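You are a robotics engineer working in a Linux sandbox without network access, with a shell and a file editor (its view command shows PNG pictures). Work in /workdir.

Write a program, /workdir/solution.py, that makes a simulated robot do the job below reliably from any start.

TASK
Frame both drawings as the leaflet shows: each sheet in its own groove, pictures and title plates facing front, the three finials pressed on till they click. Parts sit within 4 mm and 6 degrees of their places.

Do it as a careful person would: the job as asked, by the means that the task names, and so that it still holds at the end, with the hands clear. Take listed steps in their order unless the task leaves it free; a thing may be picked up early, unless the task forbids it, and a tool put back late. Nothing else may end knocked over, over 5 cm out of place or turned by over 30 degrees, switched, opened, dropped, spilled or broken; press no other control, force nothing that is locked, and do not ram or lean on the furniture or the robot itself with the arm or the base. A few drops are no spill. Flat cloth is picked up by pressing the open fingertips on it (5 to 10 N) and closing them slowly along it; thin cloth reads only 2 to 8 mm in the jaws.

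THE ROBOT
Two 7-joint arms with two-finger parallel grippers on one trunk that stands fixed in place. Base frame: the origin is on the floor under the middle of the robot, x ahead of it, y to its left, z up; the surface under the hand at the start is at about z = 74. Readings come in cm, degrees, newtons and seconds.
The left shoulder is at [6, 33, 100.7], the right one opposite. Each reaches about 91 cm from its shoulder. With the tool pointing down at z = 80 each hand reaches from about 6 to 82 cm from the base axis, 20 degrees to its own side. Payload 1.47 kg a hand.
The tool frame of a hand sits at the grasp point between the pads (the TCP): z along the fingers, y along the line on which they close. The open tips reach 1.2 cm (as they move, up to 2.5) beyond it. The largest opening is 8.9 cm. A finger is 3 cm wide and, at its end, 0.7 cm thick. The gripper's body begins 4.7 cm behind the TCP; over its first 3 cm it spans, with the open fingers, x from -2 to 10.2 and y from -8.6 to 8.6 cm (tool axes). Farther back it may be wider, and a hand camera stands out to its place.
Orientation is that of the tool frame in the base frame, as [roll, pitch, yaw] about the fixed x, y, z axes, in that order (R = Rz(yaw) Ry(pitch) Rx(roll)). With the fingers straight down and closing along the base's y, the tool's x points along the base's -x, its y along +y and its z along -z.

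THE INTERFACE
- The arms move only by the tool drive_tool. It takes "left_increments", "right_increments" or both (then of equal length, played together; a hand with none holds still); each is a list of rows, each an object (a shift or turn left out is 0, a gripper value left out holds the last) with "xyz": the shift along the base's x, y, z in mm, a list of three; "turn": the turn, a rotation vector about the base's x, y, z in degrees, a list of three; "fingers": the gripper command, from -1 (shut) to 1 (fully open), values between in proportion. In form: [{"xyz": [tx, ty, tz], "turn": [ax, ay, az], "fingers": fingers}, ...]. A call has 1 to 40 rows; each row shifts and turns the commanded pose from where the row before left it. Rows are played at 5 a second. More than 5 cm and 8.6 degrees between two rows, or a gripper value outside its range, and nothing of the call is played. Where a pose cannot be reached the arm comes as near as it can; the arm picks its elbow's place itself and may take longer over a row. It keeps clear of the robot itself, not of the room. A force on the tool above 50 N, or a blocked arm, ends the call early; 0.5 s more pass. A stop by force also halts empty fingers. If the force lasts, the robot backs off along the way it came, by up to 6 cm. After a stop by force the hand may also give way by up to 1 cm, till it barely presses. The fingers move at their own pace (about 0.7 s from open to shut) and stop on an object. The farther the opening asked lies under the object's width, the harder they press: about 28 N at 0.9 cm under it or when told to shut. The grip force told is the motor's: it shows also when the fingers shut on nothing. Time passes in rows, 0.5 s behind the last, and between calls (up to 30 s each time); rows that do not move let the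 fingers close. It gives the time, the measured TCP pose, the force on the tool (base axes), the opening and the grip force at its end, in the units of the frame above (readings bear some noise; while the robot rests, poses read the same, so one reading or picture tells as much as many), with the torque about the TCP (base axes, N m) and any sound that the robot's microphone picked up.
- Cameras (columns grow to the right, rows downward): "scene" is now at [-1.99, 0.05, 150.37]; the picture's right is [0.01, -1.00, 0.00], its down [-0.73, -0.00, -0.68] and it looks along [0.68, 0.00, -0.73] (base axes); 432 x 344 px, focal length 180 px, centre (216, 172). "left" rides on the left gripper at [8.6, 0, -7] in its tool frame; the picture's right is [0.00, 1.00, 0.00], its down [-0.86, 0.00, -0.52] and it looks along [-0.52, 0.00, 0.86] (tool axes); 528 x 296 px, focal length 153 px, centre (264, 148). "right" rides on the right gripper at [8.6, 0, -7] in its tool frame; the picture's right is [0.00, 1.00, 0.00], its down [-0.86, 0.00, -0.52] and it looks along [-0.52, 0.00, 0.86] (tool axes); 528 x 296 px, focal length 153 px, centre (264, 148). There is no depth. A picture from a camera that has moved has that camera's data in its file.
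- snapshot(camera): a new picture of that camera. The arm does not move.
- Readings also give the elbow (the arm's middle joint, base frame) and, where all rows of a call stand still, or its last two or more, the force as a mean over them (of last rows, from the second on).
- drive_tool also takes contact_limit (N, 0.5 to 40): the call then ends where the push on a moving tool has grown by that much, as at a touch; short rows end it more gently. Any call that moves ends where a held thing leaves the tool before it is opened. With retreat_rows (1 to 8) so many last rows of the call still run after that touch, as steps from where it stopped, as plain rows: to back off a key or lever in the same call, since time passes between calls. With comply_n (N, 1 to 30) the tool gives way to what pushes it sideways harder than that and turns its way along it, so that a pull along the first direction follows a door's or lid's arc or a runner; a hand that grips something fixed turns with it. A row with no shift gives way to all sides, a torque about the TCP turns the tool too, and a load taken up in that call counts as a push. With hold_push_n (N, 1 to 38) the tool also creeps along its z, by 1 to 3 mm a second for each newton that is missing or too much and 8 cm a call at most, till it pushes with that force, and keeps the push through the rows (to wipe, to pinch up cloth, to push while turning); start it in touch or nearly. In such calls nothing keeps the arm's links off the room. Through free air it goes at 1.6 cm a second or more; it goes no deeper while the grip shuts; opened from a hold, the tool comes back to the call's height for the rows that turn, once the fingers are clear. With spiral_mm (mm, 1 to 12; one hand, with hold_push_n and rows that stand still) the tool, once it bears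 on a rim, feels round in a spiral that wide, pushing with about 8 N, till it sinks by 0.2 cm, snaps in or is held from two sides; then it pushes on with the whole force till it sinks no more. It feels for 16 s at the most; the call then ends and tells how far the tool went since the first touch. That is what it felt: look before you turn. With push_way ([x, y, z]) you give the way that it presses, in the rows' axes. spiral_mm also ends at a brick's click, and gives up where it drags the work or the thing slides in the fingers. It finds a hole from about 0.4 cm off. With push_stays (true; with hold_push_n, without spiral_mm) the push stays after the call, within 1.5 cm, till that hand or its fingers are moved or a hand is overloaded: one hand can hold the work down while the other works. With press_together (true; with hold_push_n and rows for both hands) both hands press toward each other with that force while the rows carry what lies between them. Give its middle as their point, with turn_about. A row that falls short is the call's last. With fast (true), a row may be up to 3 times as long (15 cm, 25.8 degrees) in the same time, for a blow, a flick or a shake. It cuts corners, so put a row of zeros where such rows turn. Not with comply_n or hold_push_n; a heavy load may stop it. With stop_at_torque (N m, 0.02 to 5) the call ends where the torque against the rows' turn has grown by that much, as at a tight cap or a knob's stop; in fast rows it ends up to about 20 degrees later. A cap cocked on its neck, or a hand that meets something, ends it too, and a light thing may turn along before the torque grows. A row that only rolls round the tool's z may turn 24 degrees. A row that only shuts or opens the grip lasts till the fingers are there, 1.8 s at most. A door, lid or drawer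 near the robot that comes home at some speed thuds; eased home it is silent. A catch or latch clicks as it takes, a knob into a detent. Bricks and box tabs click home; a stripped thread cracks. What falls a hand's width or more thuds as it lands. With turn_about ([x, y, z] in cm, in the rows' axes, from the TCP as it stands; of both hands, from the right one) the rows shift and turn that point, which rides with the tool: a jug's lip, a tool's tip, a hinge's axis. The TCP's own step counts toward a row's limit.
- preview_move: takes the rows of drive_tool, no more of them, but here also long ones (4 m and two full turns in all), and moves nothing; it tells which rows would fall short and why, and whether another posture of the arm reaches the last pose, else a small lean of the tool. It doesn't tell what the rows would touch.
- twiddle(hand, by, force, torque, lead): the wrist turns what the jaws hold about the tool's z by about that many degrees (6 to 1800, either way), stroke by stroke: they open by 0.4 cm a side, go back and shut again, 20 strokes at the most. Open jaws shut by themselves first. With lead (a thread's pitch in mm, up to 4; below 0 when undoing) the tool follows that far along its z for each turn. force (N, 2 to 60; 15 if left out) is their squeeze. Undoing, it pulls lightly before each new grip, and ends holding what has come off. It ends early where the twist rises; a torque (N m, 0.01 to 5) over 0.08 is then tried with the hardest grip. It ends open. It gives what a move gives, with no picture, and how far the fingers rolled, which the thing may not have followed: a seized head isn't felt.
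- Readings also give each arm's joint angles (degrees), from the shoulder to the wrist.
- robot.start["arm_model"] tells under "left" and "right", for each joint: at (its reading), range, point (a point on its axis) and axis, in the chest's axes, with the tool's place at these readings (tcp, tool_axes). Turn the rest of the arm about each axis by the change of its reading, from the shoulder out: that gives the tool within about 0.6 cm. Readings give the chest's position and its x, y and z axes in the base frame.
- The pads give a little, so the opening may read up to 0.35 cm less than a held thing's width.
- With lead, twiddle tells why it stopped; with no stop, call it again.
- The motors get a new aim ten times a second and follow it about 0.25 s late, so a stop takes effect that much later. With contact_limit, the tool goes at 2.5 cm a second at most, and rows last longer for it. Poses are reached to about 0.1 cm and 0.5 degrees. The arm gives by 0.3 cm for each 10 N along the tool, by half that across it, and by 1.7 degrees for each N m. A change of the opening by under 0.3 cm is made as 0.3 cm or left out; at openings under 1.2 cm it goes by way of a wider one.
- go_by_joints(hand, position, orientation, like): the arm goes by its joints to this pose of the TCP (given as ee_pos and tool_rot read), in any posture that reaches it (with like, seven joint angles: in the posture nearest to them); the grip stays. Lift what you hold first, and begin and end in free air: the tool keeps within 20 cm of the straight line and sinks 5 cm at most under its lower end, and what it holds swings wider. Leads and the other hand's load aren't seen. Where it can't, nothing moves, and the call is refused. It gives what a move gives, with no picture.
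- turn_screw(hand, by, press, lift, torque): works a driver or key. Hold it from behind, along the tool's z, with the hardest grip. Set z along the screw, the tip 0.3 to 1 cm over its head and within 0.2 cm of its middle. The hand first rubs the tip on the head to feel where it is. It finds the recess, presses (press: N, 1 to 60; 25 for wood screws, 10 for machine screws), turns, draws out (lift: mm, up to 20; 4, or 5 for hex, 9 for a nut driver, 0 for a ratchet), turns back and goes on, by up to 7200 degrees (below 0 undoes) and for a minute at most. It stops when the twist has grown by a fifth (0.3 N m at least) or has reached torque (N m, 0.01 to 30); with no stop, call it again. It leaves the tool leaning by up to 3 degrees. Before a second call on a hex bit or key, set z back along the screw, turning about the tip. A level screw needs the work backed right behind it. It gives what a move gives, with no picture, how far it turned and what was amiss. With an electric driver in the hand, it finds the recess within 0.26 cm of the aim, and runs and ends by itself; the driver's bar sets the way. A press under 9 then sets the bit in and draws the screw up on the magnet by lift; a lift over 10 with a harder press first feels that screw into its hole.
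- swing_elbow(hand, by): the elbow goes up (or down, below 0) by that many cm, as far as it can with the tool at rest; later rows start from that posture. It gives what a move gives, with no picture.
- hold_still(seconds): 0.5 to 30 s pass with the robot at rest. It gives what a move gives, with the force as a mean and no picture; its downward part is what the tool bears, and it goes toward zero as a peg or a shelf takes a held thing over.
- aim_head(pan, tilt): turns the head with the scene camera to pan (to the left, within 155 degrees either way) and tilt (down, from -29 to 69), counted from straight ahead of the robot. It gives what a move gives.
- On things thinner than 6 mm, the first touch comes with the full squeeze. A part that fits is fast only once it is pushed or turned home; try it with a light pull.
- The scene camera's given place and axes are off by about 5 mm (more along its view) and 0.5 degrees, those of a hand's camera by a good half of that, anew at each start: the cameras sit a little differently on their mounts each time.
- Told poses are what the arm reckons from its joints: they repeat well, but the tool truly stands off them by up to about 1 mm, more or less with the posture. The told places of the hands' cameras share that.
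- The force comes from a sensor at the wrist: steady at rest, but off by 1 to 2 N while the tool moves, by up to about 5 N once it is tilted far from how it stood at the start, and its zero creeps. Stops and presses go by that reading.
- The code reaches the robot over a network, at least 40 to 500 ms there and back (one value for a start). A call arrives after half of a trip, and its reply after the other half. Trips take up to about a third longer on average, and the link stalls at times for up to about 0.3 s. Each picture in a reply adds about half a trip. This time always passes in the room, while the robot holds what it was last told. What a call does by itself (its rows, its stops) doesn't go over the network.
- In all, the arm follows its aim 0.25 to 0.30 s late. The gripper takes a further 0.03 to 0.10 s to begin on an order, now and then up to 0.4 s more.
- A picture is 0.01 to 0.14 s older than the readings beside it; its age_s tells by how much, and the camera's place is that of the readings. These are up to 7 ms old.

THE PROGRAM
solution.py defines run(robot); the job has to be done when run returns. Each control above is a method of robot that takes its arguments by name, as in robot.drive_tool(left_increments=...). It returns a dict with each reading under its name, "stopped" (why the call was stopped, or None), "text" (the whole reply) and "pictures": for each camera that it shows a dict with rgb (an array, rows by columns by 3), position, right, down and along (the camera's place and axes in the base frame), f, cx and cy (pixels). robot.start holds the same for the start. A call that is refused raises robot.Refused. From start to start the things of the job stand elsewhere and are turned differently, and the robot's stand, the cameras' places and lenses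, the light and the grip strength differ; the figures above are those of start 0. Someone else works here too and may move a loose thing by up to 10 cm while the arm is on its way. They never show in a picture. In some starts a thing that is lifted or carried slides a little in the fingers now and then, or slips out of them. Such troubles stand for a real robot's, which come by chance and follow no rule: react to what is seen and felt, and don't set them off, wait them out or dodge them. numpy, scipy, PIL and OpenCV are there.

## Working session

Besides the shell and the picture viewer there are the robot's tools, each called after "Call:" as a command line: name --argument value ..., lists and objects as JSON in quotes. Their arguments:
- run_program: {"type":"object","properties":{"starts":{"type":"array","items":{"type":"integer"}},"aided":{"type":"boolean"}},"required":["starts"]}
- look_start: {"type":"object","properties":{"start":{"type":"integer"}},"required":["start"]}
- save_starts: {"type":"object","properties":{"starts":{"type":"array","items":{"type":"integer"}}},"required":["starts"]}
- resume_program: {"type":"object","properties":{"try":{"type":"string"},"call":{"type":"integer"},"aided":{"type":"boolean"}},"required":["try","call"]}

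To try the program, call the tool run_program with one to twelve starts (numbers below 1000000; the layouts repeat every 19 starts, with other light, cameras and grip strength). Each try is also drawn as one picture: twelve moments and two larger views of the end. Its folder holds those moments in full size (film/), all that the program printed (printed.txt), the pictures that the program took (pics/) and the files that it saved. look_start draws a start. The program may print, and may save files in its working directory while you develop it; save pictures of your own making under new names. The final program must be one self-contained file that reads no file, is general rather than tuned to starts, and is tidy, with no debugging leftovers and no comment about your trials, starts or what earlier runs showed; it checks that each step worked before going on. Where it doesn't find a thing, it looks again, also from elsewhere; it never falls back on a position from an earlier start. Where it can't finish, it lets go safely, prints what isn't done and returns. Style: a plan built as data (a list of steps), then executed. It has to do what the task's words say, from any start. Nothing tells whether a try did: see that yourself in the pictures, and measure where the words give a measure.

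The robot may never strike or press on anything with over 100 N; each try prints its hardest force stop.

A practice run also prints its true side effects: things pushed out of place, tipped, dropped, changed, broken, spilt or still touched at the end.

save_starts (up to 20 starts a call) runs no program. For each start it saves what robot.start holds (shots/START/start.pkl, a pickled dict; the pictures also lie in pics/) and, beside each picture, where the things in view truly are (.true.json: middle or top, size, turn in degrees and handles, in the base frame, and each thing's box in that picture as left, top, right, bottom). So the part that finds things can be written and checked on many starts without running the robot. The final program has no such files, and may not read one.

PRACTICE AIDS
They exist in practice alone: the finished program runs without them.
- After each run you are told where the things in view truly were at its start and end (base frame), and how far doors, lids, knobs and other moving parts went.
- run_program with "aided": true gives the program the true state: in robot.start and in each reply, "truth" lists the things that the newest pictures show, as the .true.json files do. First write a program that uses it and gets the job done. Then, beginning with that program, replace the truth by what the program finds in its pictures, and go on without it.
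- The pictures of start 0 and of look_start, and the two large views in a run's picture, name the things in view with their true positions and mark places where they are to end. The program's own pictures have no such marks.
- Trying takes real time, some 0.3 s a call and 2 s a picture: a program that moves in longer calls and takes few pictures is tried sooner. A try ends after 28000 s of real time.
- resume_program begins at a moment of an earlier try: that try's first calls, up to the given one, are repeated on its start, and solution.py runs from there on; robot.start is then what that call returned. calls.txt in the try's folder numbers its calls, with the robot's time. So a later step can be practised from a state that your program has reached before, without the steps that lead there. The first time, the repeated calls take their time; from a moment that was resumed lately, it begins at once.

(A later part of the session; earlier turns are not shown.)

```bash
cd /workdir; cat src/d_sight.py src/e_hunt.py src/f_parts.py
```

```text
# ---------------------------------------------------------------------------- fitting edges to pictures

Probes = namedtuple("Probes", "points pixels normals lengths peaks weights")
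Fit = namedtuple("Fit", "pose length support share matches")

# A material's ranges of warmth and of greenness, and how much its lightness and warmth count as greenness.
# The faint ones hardly differ from the table.
Colour = namedtuple("Colour", "warmth greenness by_lightness by_warmth faint", defaults=[0.0, 0.0, False])
COLOURS = {"walnut": Colour((0.15, 1.0), (-0.4, -0.025), 0.06), "board": Colour((0.45, 0.8), (-0.12, -0.025), 0.06),
           "beech": Colour((0.15, 1.0), (-0.2, 0.3)), "gold": Colour((0.45, 2.5), (0.1, 0.7)),
           "green": Colour((-0.4, 0.31), (0.065, 0.4), -0.025), "cream": Colour((0.08, 0.25), (-0.015, 0.025), 0.0, -0.12),
           "cloth": Colour((-3.0, -0.35), (-0.5, 0.5)), "silver": Colour((-0.15, 0.3), (-0.03, 0.045), faint=True),
           "blue": Colour((-0.2, 0.14), (-0.045, -0.006), -0.015, -0.12, True),
           "glass": Colour((-0.2, 0.9), (0.012, 0.07), 0.0, -0.12, True)}


class Camera:
    """What has been learnt of a camera: how it truly sits on its mount, and its colour cast."""

    def __init__(self, name):
        self.name, self.offset, self.white = name, np.eye(4), None


class View:
    """One picture, with the robot's own parts as they stood in it."""

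    def __init__(self, camera, picture, screens):
        self.camera, self.screens = camera, screens
        self.rgb = picture["rgb"].astype(np.float32)
        axes = np.column_stack([picture[key] for key in ("right", "down", "along")])
        self.told = pose(picture["position"], Rotation.from_matrix(axes).as_matrix())
        self.focal, self.centre = picture["f"], np.array([picture["cx"], picture["cy"]])
        self.size = np.array(self.rgb.shape[1::-1])

    @property
    def pose(self):
        return self.told @ self.camera.offset

    def project(self, points, at=None):
        """Pixels and depths of points in the base frame."""
        local = apply(inverse(self.pose if at is None else at), points)
        depth = np.maximum(local[..., 2], 0.5)
        return self.centre + self.focal * local[..., :2] / depth[..., None], local[..., 2]

    def shows(self, pixels, depth, margin=2):
        return (depth > 1.0) & ((pixels > margin) & (pixels < self.size - margin)).all(axis=-1)

    def sample(self, image, pixels):
        where = (pixels - 0.5).astype(np.float32).reshape(len(pixels), -1, 2)
        values = cv2.remap(image, where, None, cv2.INTER_CUBIC, borderMode=cv2.BORDER_REPLICATE)
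        return values.reshape(pixels.shape[:-1] + image.shape[2:])

    def hidden(self, points, things):
        """Which points are screened by the robot or by these placed shapes."""
        return screened(self.pose[:3, 3], points, list(things) + self.screens)

    def table(self):
        """The colours that it shows at points spread over the table."""
        points = corners(np.arange(26, 80, 2), np.arange(-44, 45, 2), [TABLE])
        pixels, depth = self.project(points)
        pixels = pixels[self.shows(pixels, depth) & ~self.hidden(points, [])]
        return 1 + (self.sample(self.rgb, pixels).clip(0) if len(pixels) > 10 else self.rgb.reshape(-1, 3))

    def balance(self):
        """Learns the camera's colour cast from the grey of the table."""
        self.camera.white = np.median(self.table / self.table.mean(axis=1, keepdims=True), axis=0)

    def tints(self):
        """For each pixel its lightness, warmth (red against blue) and greenness, as logarithms against the table."""
        smooth = cv2.GaussianBlur(self.rgb, (0, 0), 0.6) / self.camera.white
        red, green, blue = cv2.split(np.log(smooth + 8).astype(np.float32))
        grey = np.log(np.percentile(self.table.mean(axis=1), 65) + 8)
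        return (red + green + blue) / 3 - grey, red - blue, green - (red + blue) / 2

    def likeness(self, colour):
        """For each pixel, from 0 to 1, how well it has the colour."""
        lightness, warmth, greenness = self.tints
        colour, result = COLOURS[colour], 1.0
        greenness = greenness + colour.by_lightness * lightness + colour.by_warmth * warmth
        if colour.faint:
            greenness = cv2.GaussianBlur(greenness, (0, 0), 1.0)
        for tint, (low, high), soft in zip((warmth, greenness), colour, (0.06, 0.008 if colour.faint else 0.015)):
            result = result * np.clip(np.minimum(tint - low, high - tint) / soft + 0.5, 0, 1)
        return result

    def cover(self, things, colours=None, rim=1):
        """A mask of the pixels that the solids of these colours take up, with a rim around them."""
        mask = np.zeros(self.rgb.shape[:2], np.uint8)
        for shape, at in things:
            for colour, solid in zip(shape.colours, shape.solids):
                pixels, depth = self.project(apply(at, solid.corners))
                if (colours is None or colour in colours) and depth.max() > 1 and depth.min() > -3:
                    cv2.fillConvexPoly(mask, cv2.convexHull((pixels - 0.5).round().astype(np.int32)), 1)
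        return cv2.dilate(mask, np.ones((2 * rim + 1, 2 * rim + 1))) > 0

    def slope(self, points, normals, about, at=None):
        """Pixels by which edge points move along their normals for each cm and degree of a twist of frame `about`."""
        at = self.pose if at is None else at
        local = apply(inverse(at), points)
        tilt = -(normals * local[:, :2]).sum(axis=1) / local[:, 2]
        way = (np.column_stack([normals, tilt]) * self.focal / local[:, 2:]) @ at[:3, :3].T
        return np.hstack([way @ about[:3, :3], np.radians(np.cross(points - about[:3, 3], way)) @ about[:3, :3]])

    def probe(self, things, others, reach):
        """Cuts the visible edges of placed shapes into short pieces and finds the colour steps across each."""
        edges = np.vstack([np.concatenate([apply(at, shape.edges[:, :2]), shape.edges[:, 2:] @ at[:3, :3].T], axis=1)
                           for shape, at in things])
        facing = np.einsum("nkj,nj->nk", edges[:, 2:], self.pose[:3, 3] - edges[:, 0]) > 0
        bend = (edges[:, 2] * edges[:, 3]).sum(axis=1)
        rounded = (bend > 0.6) & (bend < 0.99995)
        ends = edges[np.where(rounded, facing.sum(axis=1) == 1, facing.any(axis=1)), :2]
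        pixels, depth = self.project(ends)
        spans = np.minimum(np.linalg.norm(pixels[:, 1] - pixels[:, 0], axis=1), 400)
        counts = np.where((depth.max(axis=1) > 1) & (spans > 0.5), np.ceil(spans / 7), 0).astype(int)
        edge = np.repeat(np.arange(len(ends)), counts)
        piece = np.arange(len(edge)) - np.repeat(np.cumsum(counts) - counts, counts)
        shares = (piece[:, None] + np.linspace(0.1, 0.9, 5)) / counts[edge, None]
        points = ends[edge, :1] + shares[..., None] * (ends[edge, 1:] - ends[edge, :1])
        pixels, depth = self.project(points)
        keep = self.shows(pixels, depth).all(axis=1)
        keep[keep] = ~self.hidden(points[keep, ::2].reshape(-1, 3), things + others).reshape(-1, 3).any(axis=1)
        if not keep.any():
            return None
        points, pixels = points[keep, 2], pixels[keep]
        along = pixels[:, -1] - pixels[:, 0]
        lengths = np.linalg.norm(along, axis=1) + 1e-6
        normals = along[:, ::-1] * (-1, 1) / lengths[:, None]
        offsets = np.arange(-reach - 1.5, reach + 1.6, 0.5)
        profile = self.sample(self.rgb, pixels[:, None] + offsets[:, None, None] * normals[:, None, None]).mean(axis=2)
        step = np.linalg.norm(profile[:, 2:] - profile[:, :-2], axis=2)
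        before, here, after = step[:, :-2], step[:, 1:-1], step[:, 2:]
        strength = np.where((here > before) & (here >= after), here, 0)
        places = offsets[2:-2] + 0.25 * (after - before) / np.maximum(2 * here - before - after, 1e-3)
        best = np.argsort(-strength, axis=1)[:, :4]
        strength = np.take_along_axis(strength, best, axis=1)
        weights = strength ** 2 / (strength ** 2 + 6.0 ** 2) * np.sqrt(strength / (strength[:, :1] + 1e-6))
        return Probes(points, pixels[:, 2], normals, np.minimum(lengths / 5.6, 1.5),
                      np.take_along_axis(places, best, axis=1), weights)


def agreement(offsets, peaks, weights, blur):
    """How well each probe, moved by its offset, meets each of its colour steps."""
    return weights * np.exp(-0.5 * ((offsets[..., None] - peaks) / blur) ** 2)


def settle(slope, peaks, weights, lengths, start, prior, blurs):
    """Moves the unknowns (in units of their spread) till the probes lie on the steps nearest to them."""
    x, rows = start, np.arange(len(peaks))
    for blur in blurs:
        met = agreement(slope @ x, peaks, weights, blur)
        nearest = met.argmax(axis=1)
        weight = lengths * met[rows, nearest] / max(blur, 0.7) ** 2
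        x = np.linalg.solve((slope.T * weight) @ slope + np.eye(len(x)), slope.T @ (weight * peaks[rows, nearest]) - prior)
    return x


def fit_edges(pieces, start, spread, views, others, about=None, focus=np.inf):
    """The pose near `start` at which the edges of the pieces (shapes placed in its frame) match the views.

    `spread` holds the likely error along and about each axis of the frame `about`; edges count
    less where they are farther from it than `focus`.
    """
    about = start if about is None else about
    spread, total, random = np.array(spread, float), np.zeros(6), np.random.default_rng(0)
    extent = max(np.linalg.norm(apply(start @ at, shape.middle) - about[:3, 3]) + shape.radius for shape, at in pieces)
    doubt = spread[:3].max() + np.radians(spread[3:].max()) * extent / 2
    for stage in range(3):
        at = about @ twist(total * spread) @ inverse(about) @ start
        things = [Placed(shape, at @ local) for shape, local in pieces]
        found = []
        for view in views:
            scale = view.focal / max(np.linalg.norm(view.pose[:3, 3] - about[:3, 3]), 8.0)
            probes = view.probe(things, others, np.clip(2.5 * doubt * scale, 3, 24) if stage == 0 else 3)
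            if probes is not None:
                nearness = 1 / (1 + (np.linalg.norm(probes.points - about[:3, 3], axis=1) / focus) ** 4)
                found.append((view, probes._replace(lengths=probes.lengths * nearness)))
        if not found:
            return Fit(start, 0.0, 0.0, 0.0, [])
        slope = np.vstack([view.slope(p.points, p.normals, about) for view, p in found]) * spread
        peaks, weights, lengths = (np.concatenate([getattr(p, key) for _, p in found]) for key in ("peaks", "weights", "lengths"))
        starts = [np.zeros(6)]
        if stage == 0:
            tries = random.normal(size=(1500, 6))
            blur = np.clip(0.4 * np.median(np.linalg.norm(slope, axis=1)), 0.8, 3.0)
            scores = agreement(tries @ slope.T, peaks, weights, blur).max(axis=2) @ lengths
            starts += list(tries[np.argsort(-scores)[:12]])
        blurs = (blur, blur, 0.7 * blur + 0.2, 1.0, 0.8, 0.8) if stage == 0 else (1.0, 0.8, 0.6, 0.6)
        ends = [settle(slope, peaks, weights, lengths, x, total, blurs) for x in starts]
        step = max(ends, key=lambda x: agreement(slope @ x, peaks, weights, 0.7).max(axis=1) @ lengths - 0.3 * x @ x)
        total = total + step
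    matches, support = [], 0.0
    for view, p in found:
        met = agreement(view.slope(p.points, p.normals, about) * spread @ step, p.peaks, p.weights, 0.7)
        offsets = p.peaks[np.arange(len(met)), met.argmax(axis=1)]
        weight = met.max(axis=1) * p.lengths
        matches.append((view, apply(inverse(at), p.points), p.pixels + offsets[:, None] * p.normals, p.normals, weight))
        support += weight.sum()
    return Fit(about @ twist(total * spread) @ inverse(about) @ start, lengths.sum(), support, support / lengths.sum(), matches)


MOUNT_DOUBT = np.array([0.3, 0.3, 0.4, 0.35, 0.35, 0.35])
ARM_DOUBT = np.array([0.05, 0.05, 0.05, 0.08, 0.08, 0.08])
ON_TABLE = np.array([1.0, 1.0, 0.02, 0.02, 0.02, 2.0])


def calibrate(camera, sightings):
    """Finds how a camera sits on its mount, and returns the corrected poses of the things that it saw.

    A sighting is a thing's pose, the spread of that pose and its matches in some views.
    """
    views = list({id(match[0]): match[0] for _, _, matches in sightings for match in matches}.values())
    spreads = np.array([MOUNT_DOUBT] + [ARM_DOUBT] * len(views) + [spread for _, spread, _ in sightings])
    x = np.zeros_like(spreads)
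    for blur in (6.0, 2.0, 1.0, 0.6, 0.5, 0.5):
        changes = [twist(six) for six in x * spreads]
        system, pull = np.eye(x.size), -x.ravel()
        for thing, (at, _, matches) in enumerate(sightings, 1 + len(views)):
            at = at @ changes[thing]
            for view, local, pixels, normals, weight in matches:
                shot = 1 + views.index(view)
                eye = view.told @ changes[0] @ changes[shot]
                points = apply(at, local)
                miss = ((pixels - view.project(points, eye)[0]) * normals).sum(axis=1)
                slope = np.zeros((len(points),) + x.shape)
                slope[:, 0] = slope[:, shot] = -view.slope(points, normals, eye, eye)
                slope[:, thing] = view.slope(points, normals, at, eye)
                slope = (slope * spreads).reshape(len(points), -1)
                weighted = slope.T * (weight / (1 + (miss / blur) ** 2) / 0.6 ** 2)
                system += weighted @ slope
                pull += weighted @ miss
        x += np.linalg.solve(system, pull).reshape(x.shape)
    camera.offset = twist(x[0] * spreads[0])
    return [at @ twist(six) for (at, _, _), six in zip(sightings, (x * spreads)[1 + len(views):])]


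# ---------------------------------------------------------------------------- searching by colour

KINDRED = {"walnut": ("walnut", "board"), "board": ("walnut", "board")}


class Evidence:
    """What some views say for (up to 1) and against (down to -1) a thing of one colour being at a point."""

    def __init__(self, views, colour, others):
        self.views, self.maps = views, []
        for view in views:
            like = view.likeness(colour)
            screened = view.cover([thing for thing in others if thing.shape.colours[0] not in ("beech", "glass")])
            verdict = np.where(screened, like * (colour != "glass"), 2 * like - 1)
            verdict[view.cover(others, KINDRED.get(colour, (colour,))) | view.cover(view.screens)] = 0
            self.maps.append(verdict.astype(np.float32))

    def at(self, points):
        total, count = np.zeros(points.shape[:-1]), 0.3
        for view, verdict in zip(self.views, self.maps):
            pixels, depth = view.project(points)
            columns, rows = np.moveaxis(np.clip(pixels, 0, view.size - 1).astype(int), -1, 0)
            said = np.where(view.shows(pixels, depth, 0), verdict[rows, columns], 0)
            total, count = total + said, count + np.abs(said)
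        return total / np.maximum(count, 0.6 * min(len(self.views), 4))

    def on(self, points, poses):
        """The mean verdict on the points of a shape at each of many poses."""
        return self.at(points @ poses[:, :3, :3].transpose(0, 2, 1) + poses[:, None, :3, 3]).mean(axis=1)

    def of(self, shape, poses):
        """The verdict on a shape at each of many poses. A flat one also has to end where its colour ends."""
        return self.on(shape.filling, poses) - (0.5 * self.on(shape.halo, poses) if shape.flat else 0)

    def overlap(self, thing):
        """From 0 to 1, how well a placed shape's outline and the patch of its colour around it agree."""
        hits, faults = 0.0, 0.1
        for view, verdict in zip(self.views, self.maps):
            scale = view.focal / max(view.project(apply(thing.pose, thing.shape.middle))[1], 5.0)
            inner, edge, near = (view.cover([thing], thing.shape.colours[:1], rim) for rim in (0, 1, 2 + int(1.2 * scale)))
            hits += verdict[inner].clip(0).sum() / scale ** 2
            faults += (verdict[near & ~edge].clip(0).sum() - verdict[inner].clip(None, 0).sum()) / scale ** 2
        return hits / (hits + faults)

    def improve(self, shape, start, spread):
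        """A pose near `start` with a better verdict; `spread` is along and about the base's axes."""
        random, best = np.random.default_rng(0), start
        for scale in (1.0, 0.8, 0.6, 0.4, 0.3):
            steps = random.normal(size=(80, 6)) * spread * scale
            steps[0] = 0
            about = pose(apply(best, shape.middle))
            tries = about @ twist(steps) @ inverse(about) @ best
            best = about @ twist(steps[np.argsort(-self.of(shape, tries))[:6]].mean(axis=0)) @ inverse(about) @ best
        return best

    def sweep(self, shape, rests, spots, count, yaws=range(0, 360, 12)):
        """The best few poses of a shape that rests in one of these ways on one of these spots."""
        poses = []
        for rest in rests:
            lowest = apply(rest, shape.corners - shape.middle)[:, 2].min()
            middles = spots - lowest * Z
            verdicts = self.at(middles[:, None] + shape.radius / 6 * np.vstack([np.eye(3)[:2], -np.eye(3)[:2]])).mean(axis=1)
            middles = middles[np.argsort(-verdicts + 1e-3 * np.random.default_rng(0).random(len(spots)))[:600]]
            for yaw in yaws:
                some = np.repeat([spin(Z, yaw) @ rest @ pose(-shape.middle)], len(middles), axis=0)
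                some[:, :3, 3] += middles
                poses.append(some)
        return self.choose(shape, np.concatenate(poses), count)

    def scatter(self, shape, spots, count):
        """The best few of many poses, turned at random, that pass through places of the shape's colour over these spots."""
        random = np.random.default_rng(0)
        places = (spots[:, None] + np.arange(0.3, 20, 1.2)[:, None] * Z).reshape(-1, 3)
        places = places[np.argsort(-self.at(places) + 0.1 * random.random(len(places)))[:400]]
        poses = twist(np.c_[random.choice(places, 8000), Rotation.random(8000, random_state=0).as_rotvec(degrees=True)])
        return self.choose(shape, poses @ twist(np.c_[-random.choice(shape.filling, 8000), np.zeros((8000, 3))]), count)

    def choose(self, shape, poses, count):
        """The best few of these poses that differ from each other."""
        poses = poses[np.argsort(-self.of(shape, poses))[:3000]]
        found = []
        while len(poses) and len(found) < count:
            found.append(poses[0])
            far = np.linalg.norm(poses[:, :3, 3] - poses[0, :3, 3], axis=1) > shape.radius / 2
            poses = poses[far | (np.einsum("nij,ij->n", poses[:, :3, :3], poses[0, :3, :3]) < 2.4)]
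        return found


# ---------------------------------------------------------------------------- the parts of the frame

Hold = namedtuple("Hold", "tool width opening cost")

# alike: turns of the shape that change nothing
# rests: the ways in which it can stand or lie; stops: the ways in which it may be put down to be taken anew
# mouth: its height over its seat as it first enters; inside: the height under which it is safely in
# play: how far it may be off in x and y as it enters; wobble, slew: how far it may lean and be turned in its rack
Kind = namedtuple("Kind", "name shape alike rests stops holds mouth inside play wobble slew", defaults=[0.4, 0.15])


def holds(points, closings, angles, bites):
    """All ways to take a shape, as tool poses in its frame, each with what speaks against it.

    A point is (place, cost), a closing (axis, width, opening, cost) and a bite (how far the tips
    go past the point, how far the point lies off the middle of the pads, cost).
    """
    result = []
    for (point, a), (axis, width, opening, b), angle, (past, off, c), side in itertools.product(
            points, closings, angles, bites, (1, -1)):
        way = apply(spin(axis, angle), -Z)
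        tool = frame(point, way, np.cross(side * axis, way)) @ shift(-off, 0, past - tip_reach(width))
        result.append(Hold(tool, width, opening, a + b + c))
    return sorted(result, key=lambda hold: hold.cost)


def both_ways(*values):
    return sorted({sign * value for value in values for sign in (1, -1)})


def all_round(*rests):
    return [spin(Z, yaw) @ rest for rest in rests for yaw in range(0, 360, 45)]


HALF_TURN = spin(Z, 180)
CORNER_BITES = [(0.75, off, 4) for off in both_ways(0.75)] + [(0.55, off, 7) for off in both_ways(0.95)]
POST_HOLDS = holds([(z * Z, cost) for z, cost in ((11.2, 0), (9.5, 4), (6.8, 8), (4.0, 12), (1.5, 16), (0.6, 20))],
                   [(Y, 3.0, 5.2, 0), (X, 2.2, 4.4, 6), (Y, 3.0, 3.9, 8), (X, 2.2, 3.1, 14)],
                   both_ways(0, 30, 45, 60, 90, 120), [(2.0, 0, 0), (0.8, 0, 3), (0.1, 0, 9)] + CORNER_BITES)
POST_RESTS = [SAME, spin(X, 90), spin(Y, 90)]
SHEET_CLOSINGS = [(Y, SHEET_THICKNESS, 2.2, 0), (Y, SHEET_THICKNESS, 1.4, 8), (Y, SHEET_THICKNESS, 4.4, 10)]
SHEET_BITES = [(2.5, 0, 0), (0.9, 0, 12)]
SHEET_HOLDS = holds([(SHEET_HEIGHT * Z, 0)], SHEET_CLOSINGS, both_ways(0, 15), [(3.0, 0, 0), (0.9, 0, 14), (0.5, 0, 28)])
SHEET_HOLDS += holds([(0 * Z, 10)], SHEET_CLOSINGS, (150, 180, 210), SHEET_BITES)
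for flank in (1, -1):
    SHEET_HOLDS += (holds([((5.2 * flank, 0, 13.5), 20)], SHEET_CLOSINGS, flank * np.array([0, 40, 90]), [(3.2, 0, 0), (2.0, 0, 6)])
                    + holds([((5.4 * flank, 0, 6.75), 10)], SHEET_CLOSINGS, flank * np.array([60, 90, 120]), SHEET_BITES)
                    + holds([((5.2 * flank, 0, 0), 20)], SHEET_CLOSINGS, flank * np.array([90, 140, 180]), [(2.5, 0, 0)]))
SHEET_HOLDS.sort(key=lambda hold: hold.cost)
SHEET_STOPS = all_round(*[spin(X, -55) @ spin(Y, angle) for angle in (0, 90, 180, 270)])
PLATE_ENDS = [(X, 5.6, 7.0, 0), (X, 5.6, 6.4, 8)]
PLATE_HOLDS = (holds([(0.9 * Z, 0)], PLATE_ENDS, both_ways(0, 16, 22, 30, 40),
                     [(past, off, cost) for past, cost in ((0.55, 0), (0.4, 3)) for off in both_ways(0, 0.5)])
               + holds([(1.3 * Z, 20)], PLATE_ENDS, both_ways(30, 38, 45, 55), [(0, off, 0) for off in both_ways(1.5)])
               + holds([(0.4 * Z, 10)], PLATE_ENDS, both_ways(60, 90, 120, 135, 150), [(0, off, 0) for off in both_ways(0, 1.2, 1.5)]))
FINIAL_HOLDS = holds([(2.14 * Z, 0)], [(Y, 1.9, 3.7, 0), (Y, 1.9, 2.8, 8)], both_ways(0, 30, 45, 60, 90),
                     [(1.7, 0, 0), (0.7, 0, 3)] + CORNER_BITES)
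RAIL_HOLDS = holds([((x, 0, 0.6), abs(x) * 3) for x in both_ways(0, 4)], [(Y, 3.2, 5.2, 0), (Y, 3.2, 4.2, 8)],
                   both_ways(0, 20), [(1.15, 0, 0), (0.35, 0, 12)])


def post_kind(name, alike):
    return Kind(name, POST, alike, POST_RESTS, all_round(spin(Y, 90), spin(Y, -90), spin(X, 90)), POST_HOLDS, 1.5, 0.95, (0.15, 0.15))


def sheet_kind(name, shape, alike):
    return Kind(name, shape, alike, [spin(X, 90), SAME, spin(Y, 90)], SHEET_STOPS, SHEET_HOLDS, POST_HEIGHT, 9.0, (0.2, 0.14))


def plate_kind(colour):
    return Kind("plate", title_plate(colour), [SAME], [spin(X, 90), SAME], all_round(spin(X, -90), SAME), PLATE_HOLDS, 1.0, 0.65, (0.13, 0.11), 3.0, 0.8)


END_POST, MIDDLE_POST = post_kind("end post", [SAME]), post_kind("middle post", [SAME, HALF_TURN])
BACKING, PANE = sheet_kind("backing", sheet("board"), [SAME]), sheet_kind("pane", sheet("glass"), [SAME])
POT, LEAF = sheet_kind("drawing", sheet("cream"), [SAME]), sheet_kind("drawing", sheet("blue"), [SAME])
MOUNT = sheet_kind("mount", window_mount(), [SAME])
TOP_RAIL = Kind("rail", RAIL, [SAME, HALF_TURN], [SAME, spin(X, 90)], all_round(SAME)[:4], RAIL_HOLDS,
                PIN_HEIGHT, 1.3, (0.12, 0.12))
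KNOB = Kind("finial", FINIAL, [spin(Z, a) for a in range(0, 360, 15)], [SAME, spin(Y, 85)],
            [SAME] + all_round(spin(Y, 85)), FINIAL_HOLDS, PIN_HEIGHT - RAIL_THICKNESS, 0.55, (0.12, 0.12))
SIGNS = {"left": 1, "right": -1}


class Part(Body):
    """A part with its home in the rack of one side and its seat on the plinth."""

    def __init__(self, name, kind, side, home, seat):
        super().__init__(name, kind.shape)
        self.kind, self.side, self.home, self.seat = kind, side, home, seat
        self.last_seen = self.gripped = self.doubt = self.carry = self.picture = None
        self.folds, self.slide = np.empty((0, 3)), 0.0
        self.strayed = self.put_off = False

    @property
    def held(self):
        return isinstance(self.carrier, Hand)

    def take_up(self, carry, place, doubt):
        """Notes that it is gripped, with how far its place in the fingers may be off sideways and in its turn."""
        self.strayed, self.folds, self.slide = self.carrier is None, self.folds[:0], 0.0
        self.carrier, self.carry, self.place, self.gripped, self.doubt = carry.hand, carry, place, place, doubt
        self.shunned.pop()

    def lose(self):
        self.last_seen, self.place, self.carrier = self.pose, None, None


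def ways_up(part, at):
    """The poses that a sheet may be taken to have; a plain one has no top."""
    return [at] if part.kind.name == "drawing" else [at, at @ shift(z=SHEET_HEIGHT) @ spin(Y, 180)]


def parts():
    """The kit, by name. In the racks all parts face the robot; the plinth's -x end is its left end."""
    kit = []

    def add(name, kind, side, home, seat, turn=0):
        home = shift(home[0], SIGNS[side] * home[1], home[2]) @ spin(Z, turn - 90)
        kit.append(Part(name, kind, side, home, pose(seat) @ spin(Z, turn)))

    top = POST_HEIGHT + RAIL_THICKNESS
    for side, sign in SIGNS.items():
        add(f"{side} post", END_POST, side, (2, -4, 0), (-sign * POST_PITCH, POST_LINE, 0), 90 - 90 * sign)
        add(f"{side} finial", KNOB, side, (-5, -4, 0), (-sign * POST_PITCH, POST_LINE, top))
        add(f"{side} title plate", plate_kind("gold" if sign > 0 else "silver"), side, (-10.5, -4, 0.2),
            (-sign * POST_PITCH / 2, PLATE_LINE, 0))
        for groove, kind in enumerate((BACKING, POT if sign > 0 else LEAF, MOUNT, PANE)):
            add(f"{side} {kind.name}", kind, side, (SHEET_SLOTS[kind.name], 6, -1.4),
                (-sign * POST_PITCH / 2, POST_LINE + (1.5 - groove) * GROOVE_PITCH, 0))
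    add("middle post", MIDDLE_POST, "left", (2, -9.8, 0), (0, POST_LINE, 0))
    add("middle finial", KNOB, "left", (-5, -9.8, 0), (0, POST_LINE, top))
    kit.append(Part("top rail", TOP_RAIL, "right", shift(0, 9.9, 0.8), shift(0, POST_LINE, POST_HEIGHT)))
    return {part.name: part for part in kit}
```

```bash
cd /workdir; cat src/g_shop.py src/h_motion.py src/z_plan.py
```

```text
# ---------------------------------------------------------------------------- the workplace

RACK_TOP, PLINTH_TOP = TABLE + 1.8, TABLE + 2.4
TABLE_FRONT, TABLE_BACK, TABLE_SIDE = 23.0, 85.0, 66.0
SAFE_SIDE = 58.5
FURNITURE = [Placed(Shape(("table", box(200, 200, -10, 0))), shift(TABLE_FRONT + 100, 0, TABLE)),
             Placed(Shape(("leaflet", box(20, 200, 0, 34))), shift(TABLE_BACK + 10, 0, TABLE))]


class Shop:
    """The robot and all that is known of the things around it."""

    def __init__(self, robot):
        self.link = Link(robot)
        self.hands = {side: Hand(self.link, side) for side in SIGNS}
        self.cameras = {name: Camera(name) for name in ("scene", *SIGNS)}
        self.plinth = Body("plinth", PLINTH)
        self.racks = {side: Body(f"{side} rack", rack(sign)) for side, sign in SIGNS.items()}
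        self.parts, self.cloth = parts(), []

    @property
    def stands(self):
        return [*self.racks.values(), self.plinth]

    @property
    def midline(self):
        """The y of the line between the racks, which is the middle of the workplace."""
        return np.mean([body.pose[1, 3] for body in self.racks.values() if body.known] or 0)

    def things(self, *but):
        return [body.placed for body in (*self.stands, *self.parts.values()) if body.known and body not in but]

    def carried_by(self, body):
        return [part for part in self.parts.values() if part.carrier is body]

    def other_hand(self, hand):
        return next(other for other in self.hands.values() if other is not hand)

    def obstacles(self, hand, *but):
        """What a hand has to keep clear of. The other hand is parked while it moves."""
        other = self.other_hand(hand)
        return Obstacles(self.things(*but) + FURNITURE + [Placed(gripper(FULL_OPENING), other.park)] + limbs(other.chain, other.rest))

    def hands_for(self, place):
        """Both hands, the one on the side of the place first."""
        return sorted(self.hands.values(), key=lambda hand: hand.sign * (self.midline - place[1]))

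    def look(self, name):
        picture = self.link.robot.snapshot(camera=name)["pictures"][name]
        screens = [Placed(gripper(round(hand.opening, 1)), hand.pose) for hand in self.hands.values()]
        screens += [arm for hand in self.hands.values() if hand.side != name for arm in limbs(hand.chain, hand.joints)]
        view = View(self.cameras[name], picture, screens)
        if view.camera.white is None:
            view.balance()
        return view

    def ground(self, spots):
        """The spots, each at the height of the table or of the rack or plinth that stands there."""
        spots = np.array(spots, float)
        spots[:, 2] = TABLE
        for body in self.stands:
            if body.known:
                spots[body.shape.distance(apply(inverse(body.pose), spots + Z)) < 0, 2] = body.pose[2, 3]
        return spots

    def spots(self, pitch, about=None, within=None):
        """A grid over the table, or over the part of it near a place."""
        spots = corners(np.arange(TABLE_FRONT, TABLE_BACK, pitch), np.arange(-TABLE_SIDE, TABLE_SIDE, pitch), [TABLE])
        if about is not None:
            spots = spots[np.linalg.norm(spots[:, :2] - about[:2], axis=1) < within]
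        return self.ground(spots)


# ---------------------------------------------------------------------------- getting about

CEILING, ROOM, SLIDE = 116.0, 1.8, 2.4
HAND_CAMERA = pose((8.6, 0, -7)) @ spin(Y, -31) @ spin(Z, 90)


def crossings(start, goal):
    """Lists of poses that lead to the goal: turning the short way, and with a whole turn more either way."""
    yield [goal]
    for whole in sorted((-360, 360), key=lambda turn: turn * between(start, goal)[1][2]):
        shares = np.linspace(0, 1, 7)[1:]
        yield [pose(at[:3, 3], (spin(Z, whole * share) @ at)[:3, :3]) for share in shares for at in [blend(start, goal, share)]]


def routes(shop, hand, goal, opening):
    """Paths that rise, cross clear of everything and come down to the goal, each with the joints at its end."""
    load = shop.carried_by(hand)
    obstacles = shop.obstacles(hand, *load)
    fingers = gripper(round(max(opening, hand.opening), 1))

    def clear(tool):
        return obstacles.gap(fingers, tool) > ROOM and all(
            obstacles.gap(part.shape, moved(tool @ part.place, -sag * Z)) > 0.5 * ROOM for part in load for sag in (0, SLIDE))

    start, reach = hand.aim, hand.chain.within_reach
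    for leap, which in itertools.product((40, 90), range(3)):
        for height in np.arange(min(start[2, 3], goal[2, 3]), CEILING, 2.0):
            top, end = (at_height(at, max(at[2, 3], height)) for at in (start, goal))
            across = [reach(at) for at in [top] + stations(top, *list(crossings(top, end))[which])]
            if all(map(clear, across[::-1])):
                path = [reach(at) for at in stations(start, top)] + across[1:]
                path += [reach(at) for at in stations(end, goal)[:-1]] + [goal]
                joints = hand.chain.follow(path, hand.joints, leap)
                if joints is not None:
                    yield path, joints
                    break


def best_route(shop, hand, goal, opening=None, onward=()):
    """The first route that ends in a posture from which the way leads on through other poses, or None."""
    for path, joints in routes(shop, hand, goal, opening or 0.0):
        if hand.chain.follow(map(hand.chain.within_reach, stations(goal, *onward)), joints) is not None:
            return path
    return None


def travel(shop, hand, goal, opening=None, onward=()):
    """Goes to a pose in free air, by way of the park where the arm's posture does not lead there."""
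    park(shop, shop.other_hand(hand))
    path = best_route(shop, hand, goal, opening, onward)
    if path is None:
        park(shop, hand)
        path = best_route(shop, hand, goal, opening, onward) or best_route(shop, hand, goal, opening)
    if path is None:
        raise Trouble(f"the {hand.side} hand finds no way to {np.round(goal[:3, 3])}")
    if hand.move(*path, opening=opening, rest=1):
        raise Trouble(f"the {hand.side} hand was stopped on its way")
    way, turn = apart(hand.pose, goal)
    if way > 0.6 or turn > 2.5:
        hand.aim = hand.pose
        raise Trouble(f"the {hand.side} hand fell short of {np.round(goal[:3, 3])}")


def way_out(tool):
    """The steepest direction in the plane of the pads."""
    return unit(Z - tool[2, 1] * tool[:3, 1])


def above(shop, hand, tool, opening, way=Z):
    """The lowest pose over a tool pose at which the gripper has room all round."""
    obstacles = shop.obstacles(hand, *shop.carried_by(hand))
    rise = next((z for z in np.arange(3.0, 20.0) if obstacles.gap(gripper(opening), moved(tool, z * way)) > ROOM + 0.2), 20.0)
    return hand.chain.within_reach(moved(tool, rise * way))


def park(shop, hand):
    """Takes a hand out of the way and sets its posture right again."""
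    if apart(hand.aim, hand.park)[0] > 1:
        top = at_height(hand.aim, hand.park[2, 3])
        plain = [*map(hand.chain.within_reach, stations(hand.aim, top)), pose(hand.park[:3, 3], top[:3, :3])]
        if hand.move(*(best_route(shop, hand, hand.park) or plain)) or hand.pose[2, 3] < hand.park[2, 3] - 5:
            raise Trouble(f"the {hand.side} hand does not get out of the way")
    if np.abs(hand.joints - hand.rest).max() > 20 or apart(hand.pose, hand.aim)[0] > 1:
        hand.swing_home()


def postures(hand, tool, obstacles):
    """The joint angles in which an arm comes to a pose from its park, turning one way round or the other."""
    for way in itertools.islice(crossings(hand.park, moved(tool, 10 * Z)), 2):
        path = [*map(hand.chain.within_reach, stations(hand.park, *way, pace=12, sweep=24)), tool]
        joints = hand.chain.follow(path, hand.rest, leap=70)
        if joints is not None and (lean(tool) < 25 or min(obstacles.gap(*arm) for arm in limbs(hand.chain, joints)[1:]) > 0):
            yield joints


def discomfort(hand, tool, obstacles):
    """What speaks against the posture that a pose needs; infinite where the arm does not get there."""
    efforts = []
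    for joints in postures(hand, tool, obstacles):
        efforts.append(strain(joints))
        if abs(joints[6]) < 150:
            break
    return min(efforts, default=np.inf)


def viewpoint(shop, hand, body, used, distance):
    """A tool pose from which the hand's camera sees a body well, and otherwise than from the used ones."""
    obstacles, others = shop.obstacles(hand), shop.things(body)
    points, choices = apply(body.pose, body.shape.filling), []
    for side, tilt, farther in itertools.product(range(0, 360, 30), (25, 0, -15), (0, 4, 9, 15)):
        tool = pointing_down((0, 0, 0), side, tilt)
        eye = tool @ HAND_CAMERA
        tool = moved(tool, body.middle - eye[:3, 3] - (distance + farther) * eye[:3, 2])
        if obstacles.gap(gripper(FULL_OPENING), tool) > ROOM + 0.2:
            eye = tool @ HAND_CAMERA
            again = max([eye[:3, 2] @ (at @ HAND_CAMERA)[:3, 2] for at in used], default=0.0)
            cost = 40 * screened(eye[:3, 3], points, others).mean() + 0.8 * farther + 50 * max(again - 0.6, 0)
            choices.append((cost + 0.02 * apart(hand.aim, tool)[1], tool))
    best = (np.inf, None)
    for cost, tool in sorted(choices, key=lambda choice: choice[0]):
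        if cost > best[0]:
            break
        best = min(best, (cost + discomfort(hand, tool, obstacles), tool), key=lambda choice: choice[0])
    return best[1]


Grasp = namedtuple("Grasp", "cost tool")
Carry = namedtuple("Carry", "cost hand hold take leave stop", defaults=[None])
RISES = (0.0, 1.5, 3.0, 5.0, 8.0, 12.0)
MOST_LEAN = 62


class Stance:
    """A part at one pose, and how well a hand can hold it there.

    It may be let go `slack` above that pose, and has to be held just so from `mouth` above it.
    """

    def __init__(self, shop, hand, part, at, slack=0.0, mouth=0.0):
        self.hand, self.part, self.at, self.mouth, self.grasps = hand, part, at, mouth, {}
        self.obstacles, self.itself = shop.obstacles(hand, part), Obstacles([Placed(part.shape, at)])
        self.floors = np.linspace(0, slack, 12 if slack else 1)

    def tools(self, hold):
        return [tool for turn in self.part.kind.alike for tool in [self.at @ turn @ hold.tool] if lean(tool) < MOST_LEAN]

    def gap(self, hold, tool):
        return min(self.obstacles.gap(gripper(opening), tool) for opening in (hold.opening, hold.width))

    def objections(self, hold, tool):
        """The cost of leaning, of turning the hand, of a grip that has failed and of cloth between the fingers."""
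        pinched = np.abs(apply(inverse(tool), self.part.folds) - 0.7 * Z) < (1.7, hold.opening / 2 + 0.4, 2.1)
        return (0.25 * lean(tool) + 0.03 * apart(tool, self.hand.aim)[1] + self.part.failures(self.hand, tool)
                + 8 * np.sqrt(pinched.all(axis=1).sum()))

    def grasp(self, hold):
        """The best turn of a hold, with its cost."""
        key = (hold.tool.tobytes(), hold.opening)
        if key in self.grasps:
            return self.grasps[key]
        best = Grasp(np.inf, None)
        for cost, tool in sorted(((self.objections(hold, tool), tool) for tool in self.tools(hold)), key=lambda pair: pair[0]):
            floor = next((z for z in self.floors if self.gap(hold, moved(tool, z * Z)) > 0.12), None) if cost < best.cost else None
            way = way_out(tool)
            if floor is None or min(self.itself.gap(gripper(hold.opening), moved(tool, z * way)) for z in RISES) < 0.05:
                continue
            gap = min(self.gap(hold, moved(tool, floor * Z + z * way)) for z in RISES[1:])
            if gap > 0.12:
                cost += 20 * max(0.6 - gap, 0) + 15 * floor / (self.floors[-1] + 0.5)
                cost += max(discomfort(self.hand, moved(tool, z * Z), self.obstacles) for z in {floor, max(floor, self.mouth)})
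                best = min(best, Grasp(cost, tool), key=lambda grasp: grasp.cost)
        return self.grasps.setdefault(key, best)


def plan_carry(start, target, limit=np.inf):
    """The best way, cheaper than the limit, to carry a part from one stance to another; or None."""
    best = None
    for hold in start.part.kind.holds:
        if hold.cost < limit and target.tools(hold) and hold.cost + start.grasp(hold).cost < limit:
            cost = hold.cost + start.grasp(hold).cost + target.grasp(hold).cost
            if cost < limit:
                best, limit = Carry(cost, start.hand, hold, start.grasp(hold).tool, target.grasp(hold).tool), cost
    return best


# ---------------------------------------------------------------------------- the plan

Step = namedtuple("Step", "stage words action arguments")
TRIES, ROUNDS = 4, 3


def clear_hands(shop):
    for hand in shop.hands.values():
        park(shop, hand)


def make_plan():
    """The steps in the leaflet's order. Those of one stage may be done in any order."""
    def stage(kind, places, action=fit_part):
        return [Step(kind, f"fit the {place} {kind}", action, (f"{place} {kind}",)) for place in places]

    return [Step("survey", "find the kit", survey, ()),
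            Step("plinth", "set the plinth ready", bring_plinth, ()),
            *stage("post", ("left", "right", "middle")),
            *stage("backing", SIGNS),
            *stage("drawing", SIGNS),
            *stage("mount", SIGNS),
            *stage("pane", SIGNS),
            *stage("rail", ("top",)),
            *stage("finial", ("right", "left", "middle"), press_finial),
            *stage("title plate", SIGNS),
            Step("end", "take the hands clear", clear_hands, ())]


def regain(shop):
    """After trouble: takes the hands out of the way and looks for what has been moved."""
    for hand in shop.hands.values():
        hand.aim = hand.pose
        for part in shop.carried_by(hand):
            if hand.opening < 0.12:
                part.lose()
    clear_hands(shop)
    find_stands(shop)


def empty_hands(shop):
    """Puts down what a hand still holds and takes the hands clear."""
    with contextlib.suppress(Trouble):
        for part in shop.parts.values():
            if part.held:
                put_aside(shop, part.carrier, part)
        clear_hands(shop)


def attempt(shop, step):
    """Does one step, trying again after trouble; tells whether it is done."""
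    for _ in range(TRIES):
        try:
            step.action(shop, *step.arguments)
            return True
        except Trouble as trouble:
            print(f"{step.words}: {trouble}")
            if isinstance(trouble, Blocked):
                break
        with contextlib.suppress(Trouble):
            regain(shop)
    empty_hands(shop)
    return False


def run(robot):
    shop, waiting = Shop(robot), make_plan()
    while waiting:
        stage = [step for step in waiting if step.stage == waiting[0].stage]
        for step in stage * ROUNDS:
            if step in waiting and attempt(shop, step):
                waiting.remove(step)
        if any(step in waiting for step in stage):
            print("Not done: " + "; ".join(step.words for step in waiting))
            return
    print("The frame is built.")
```

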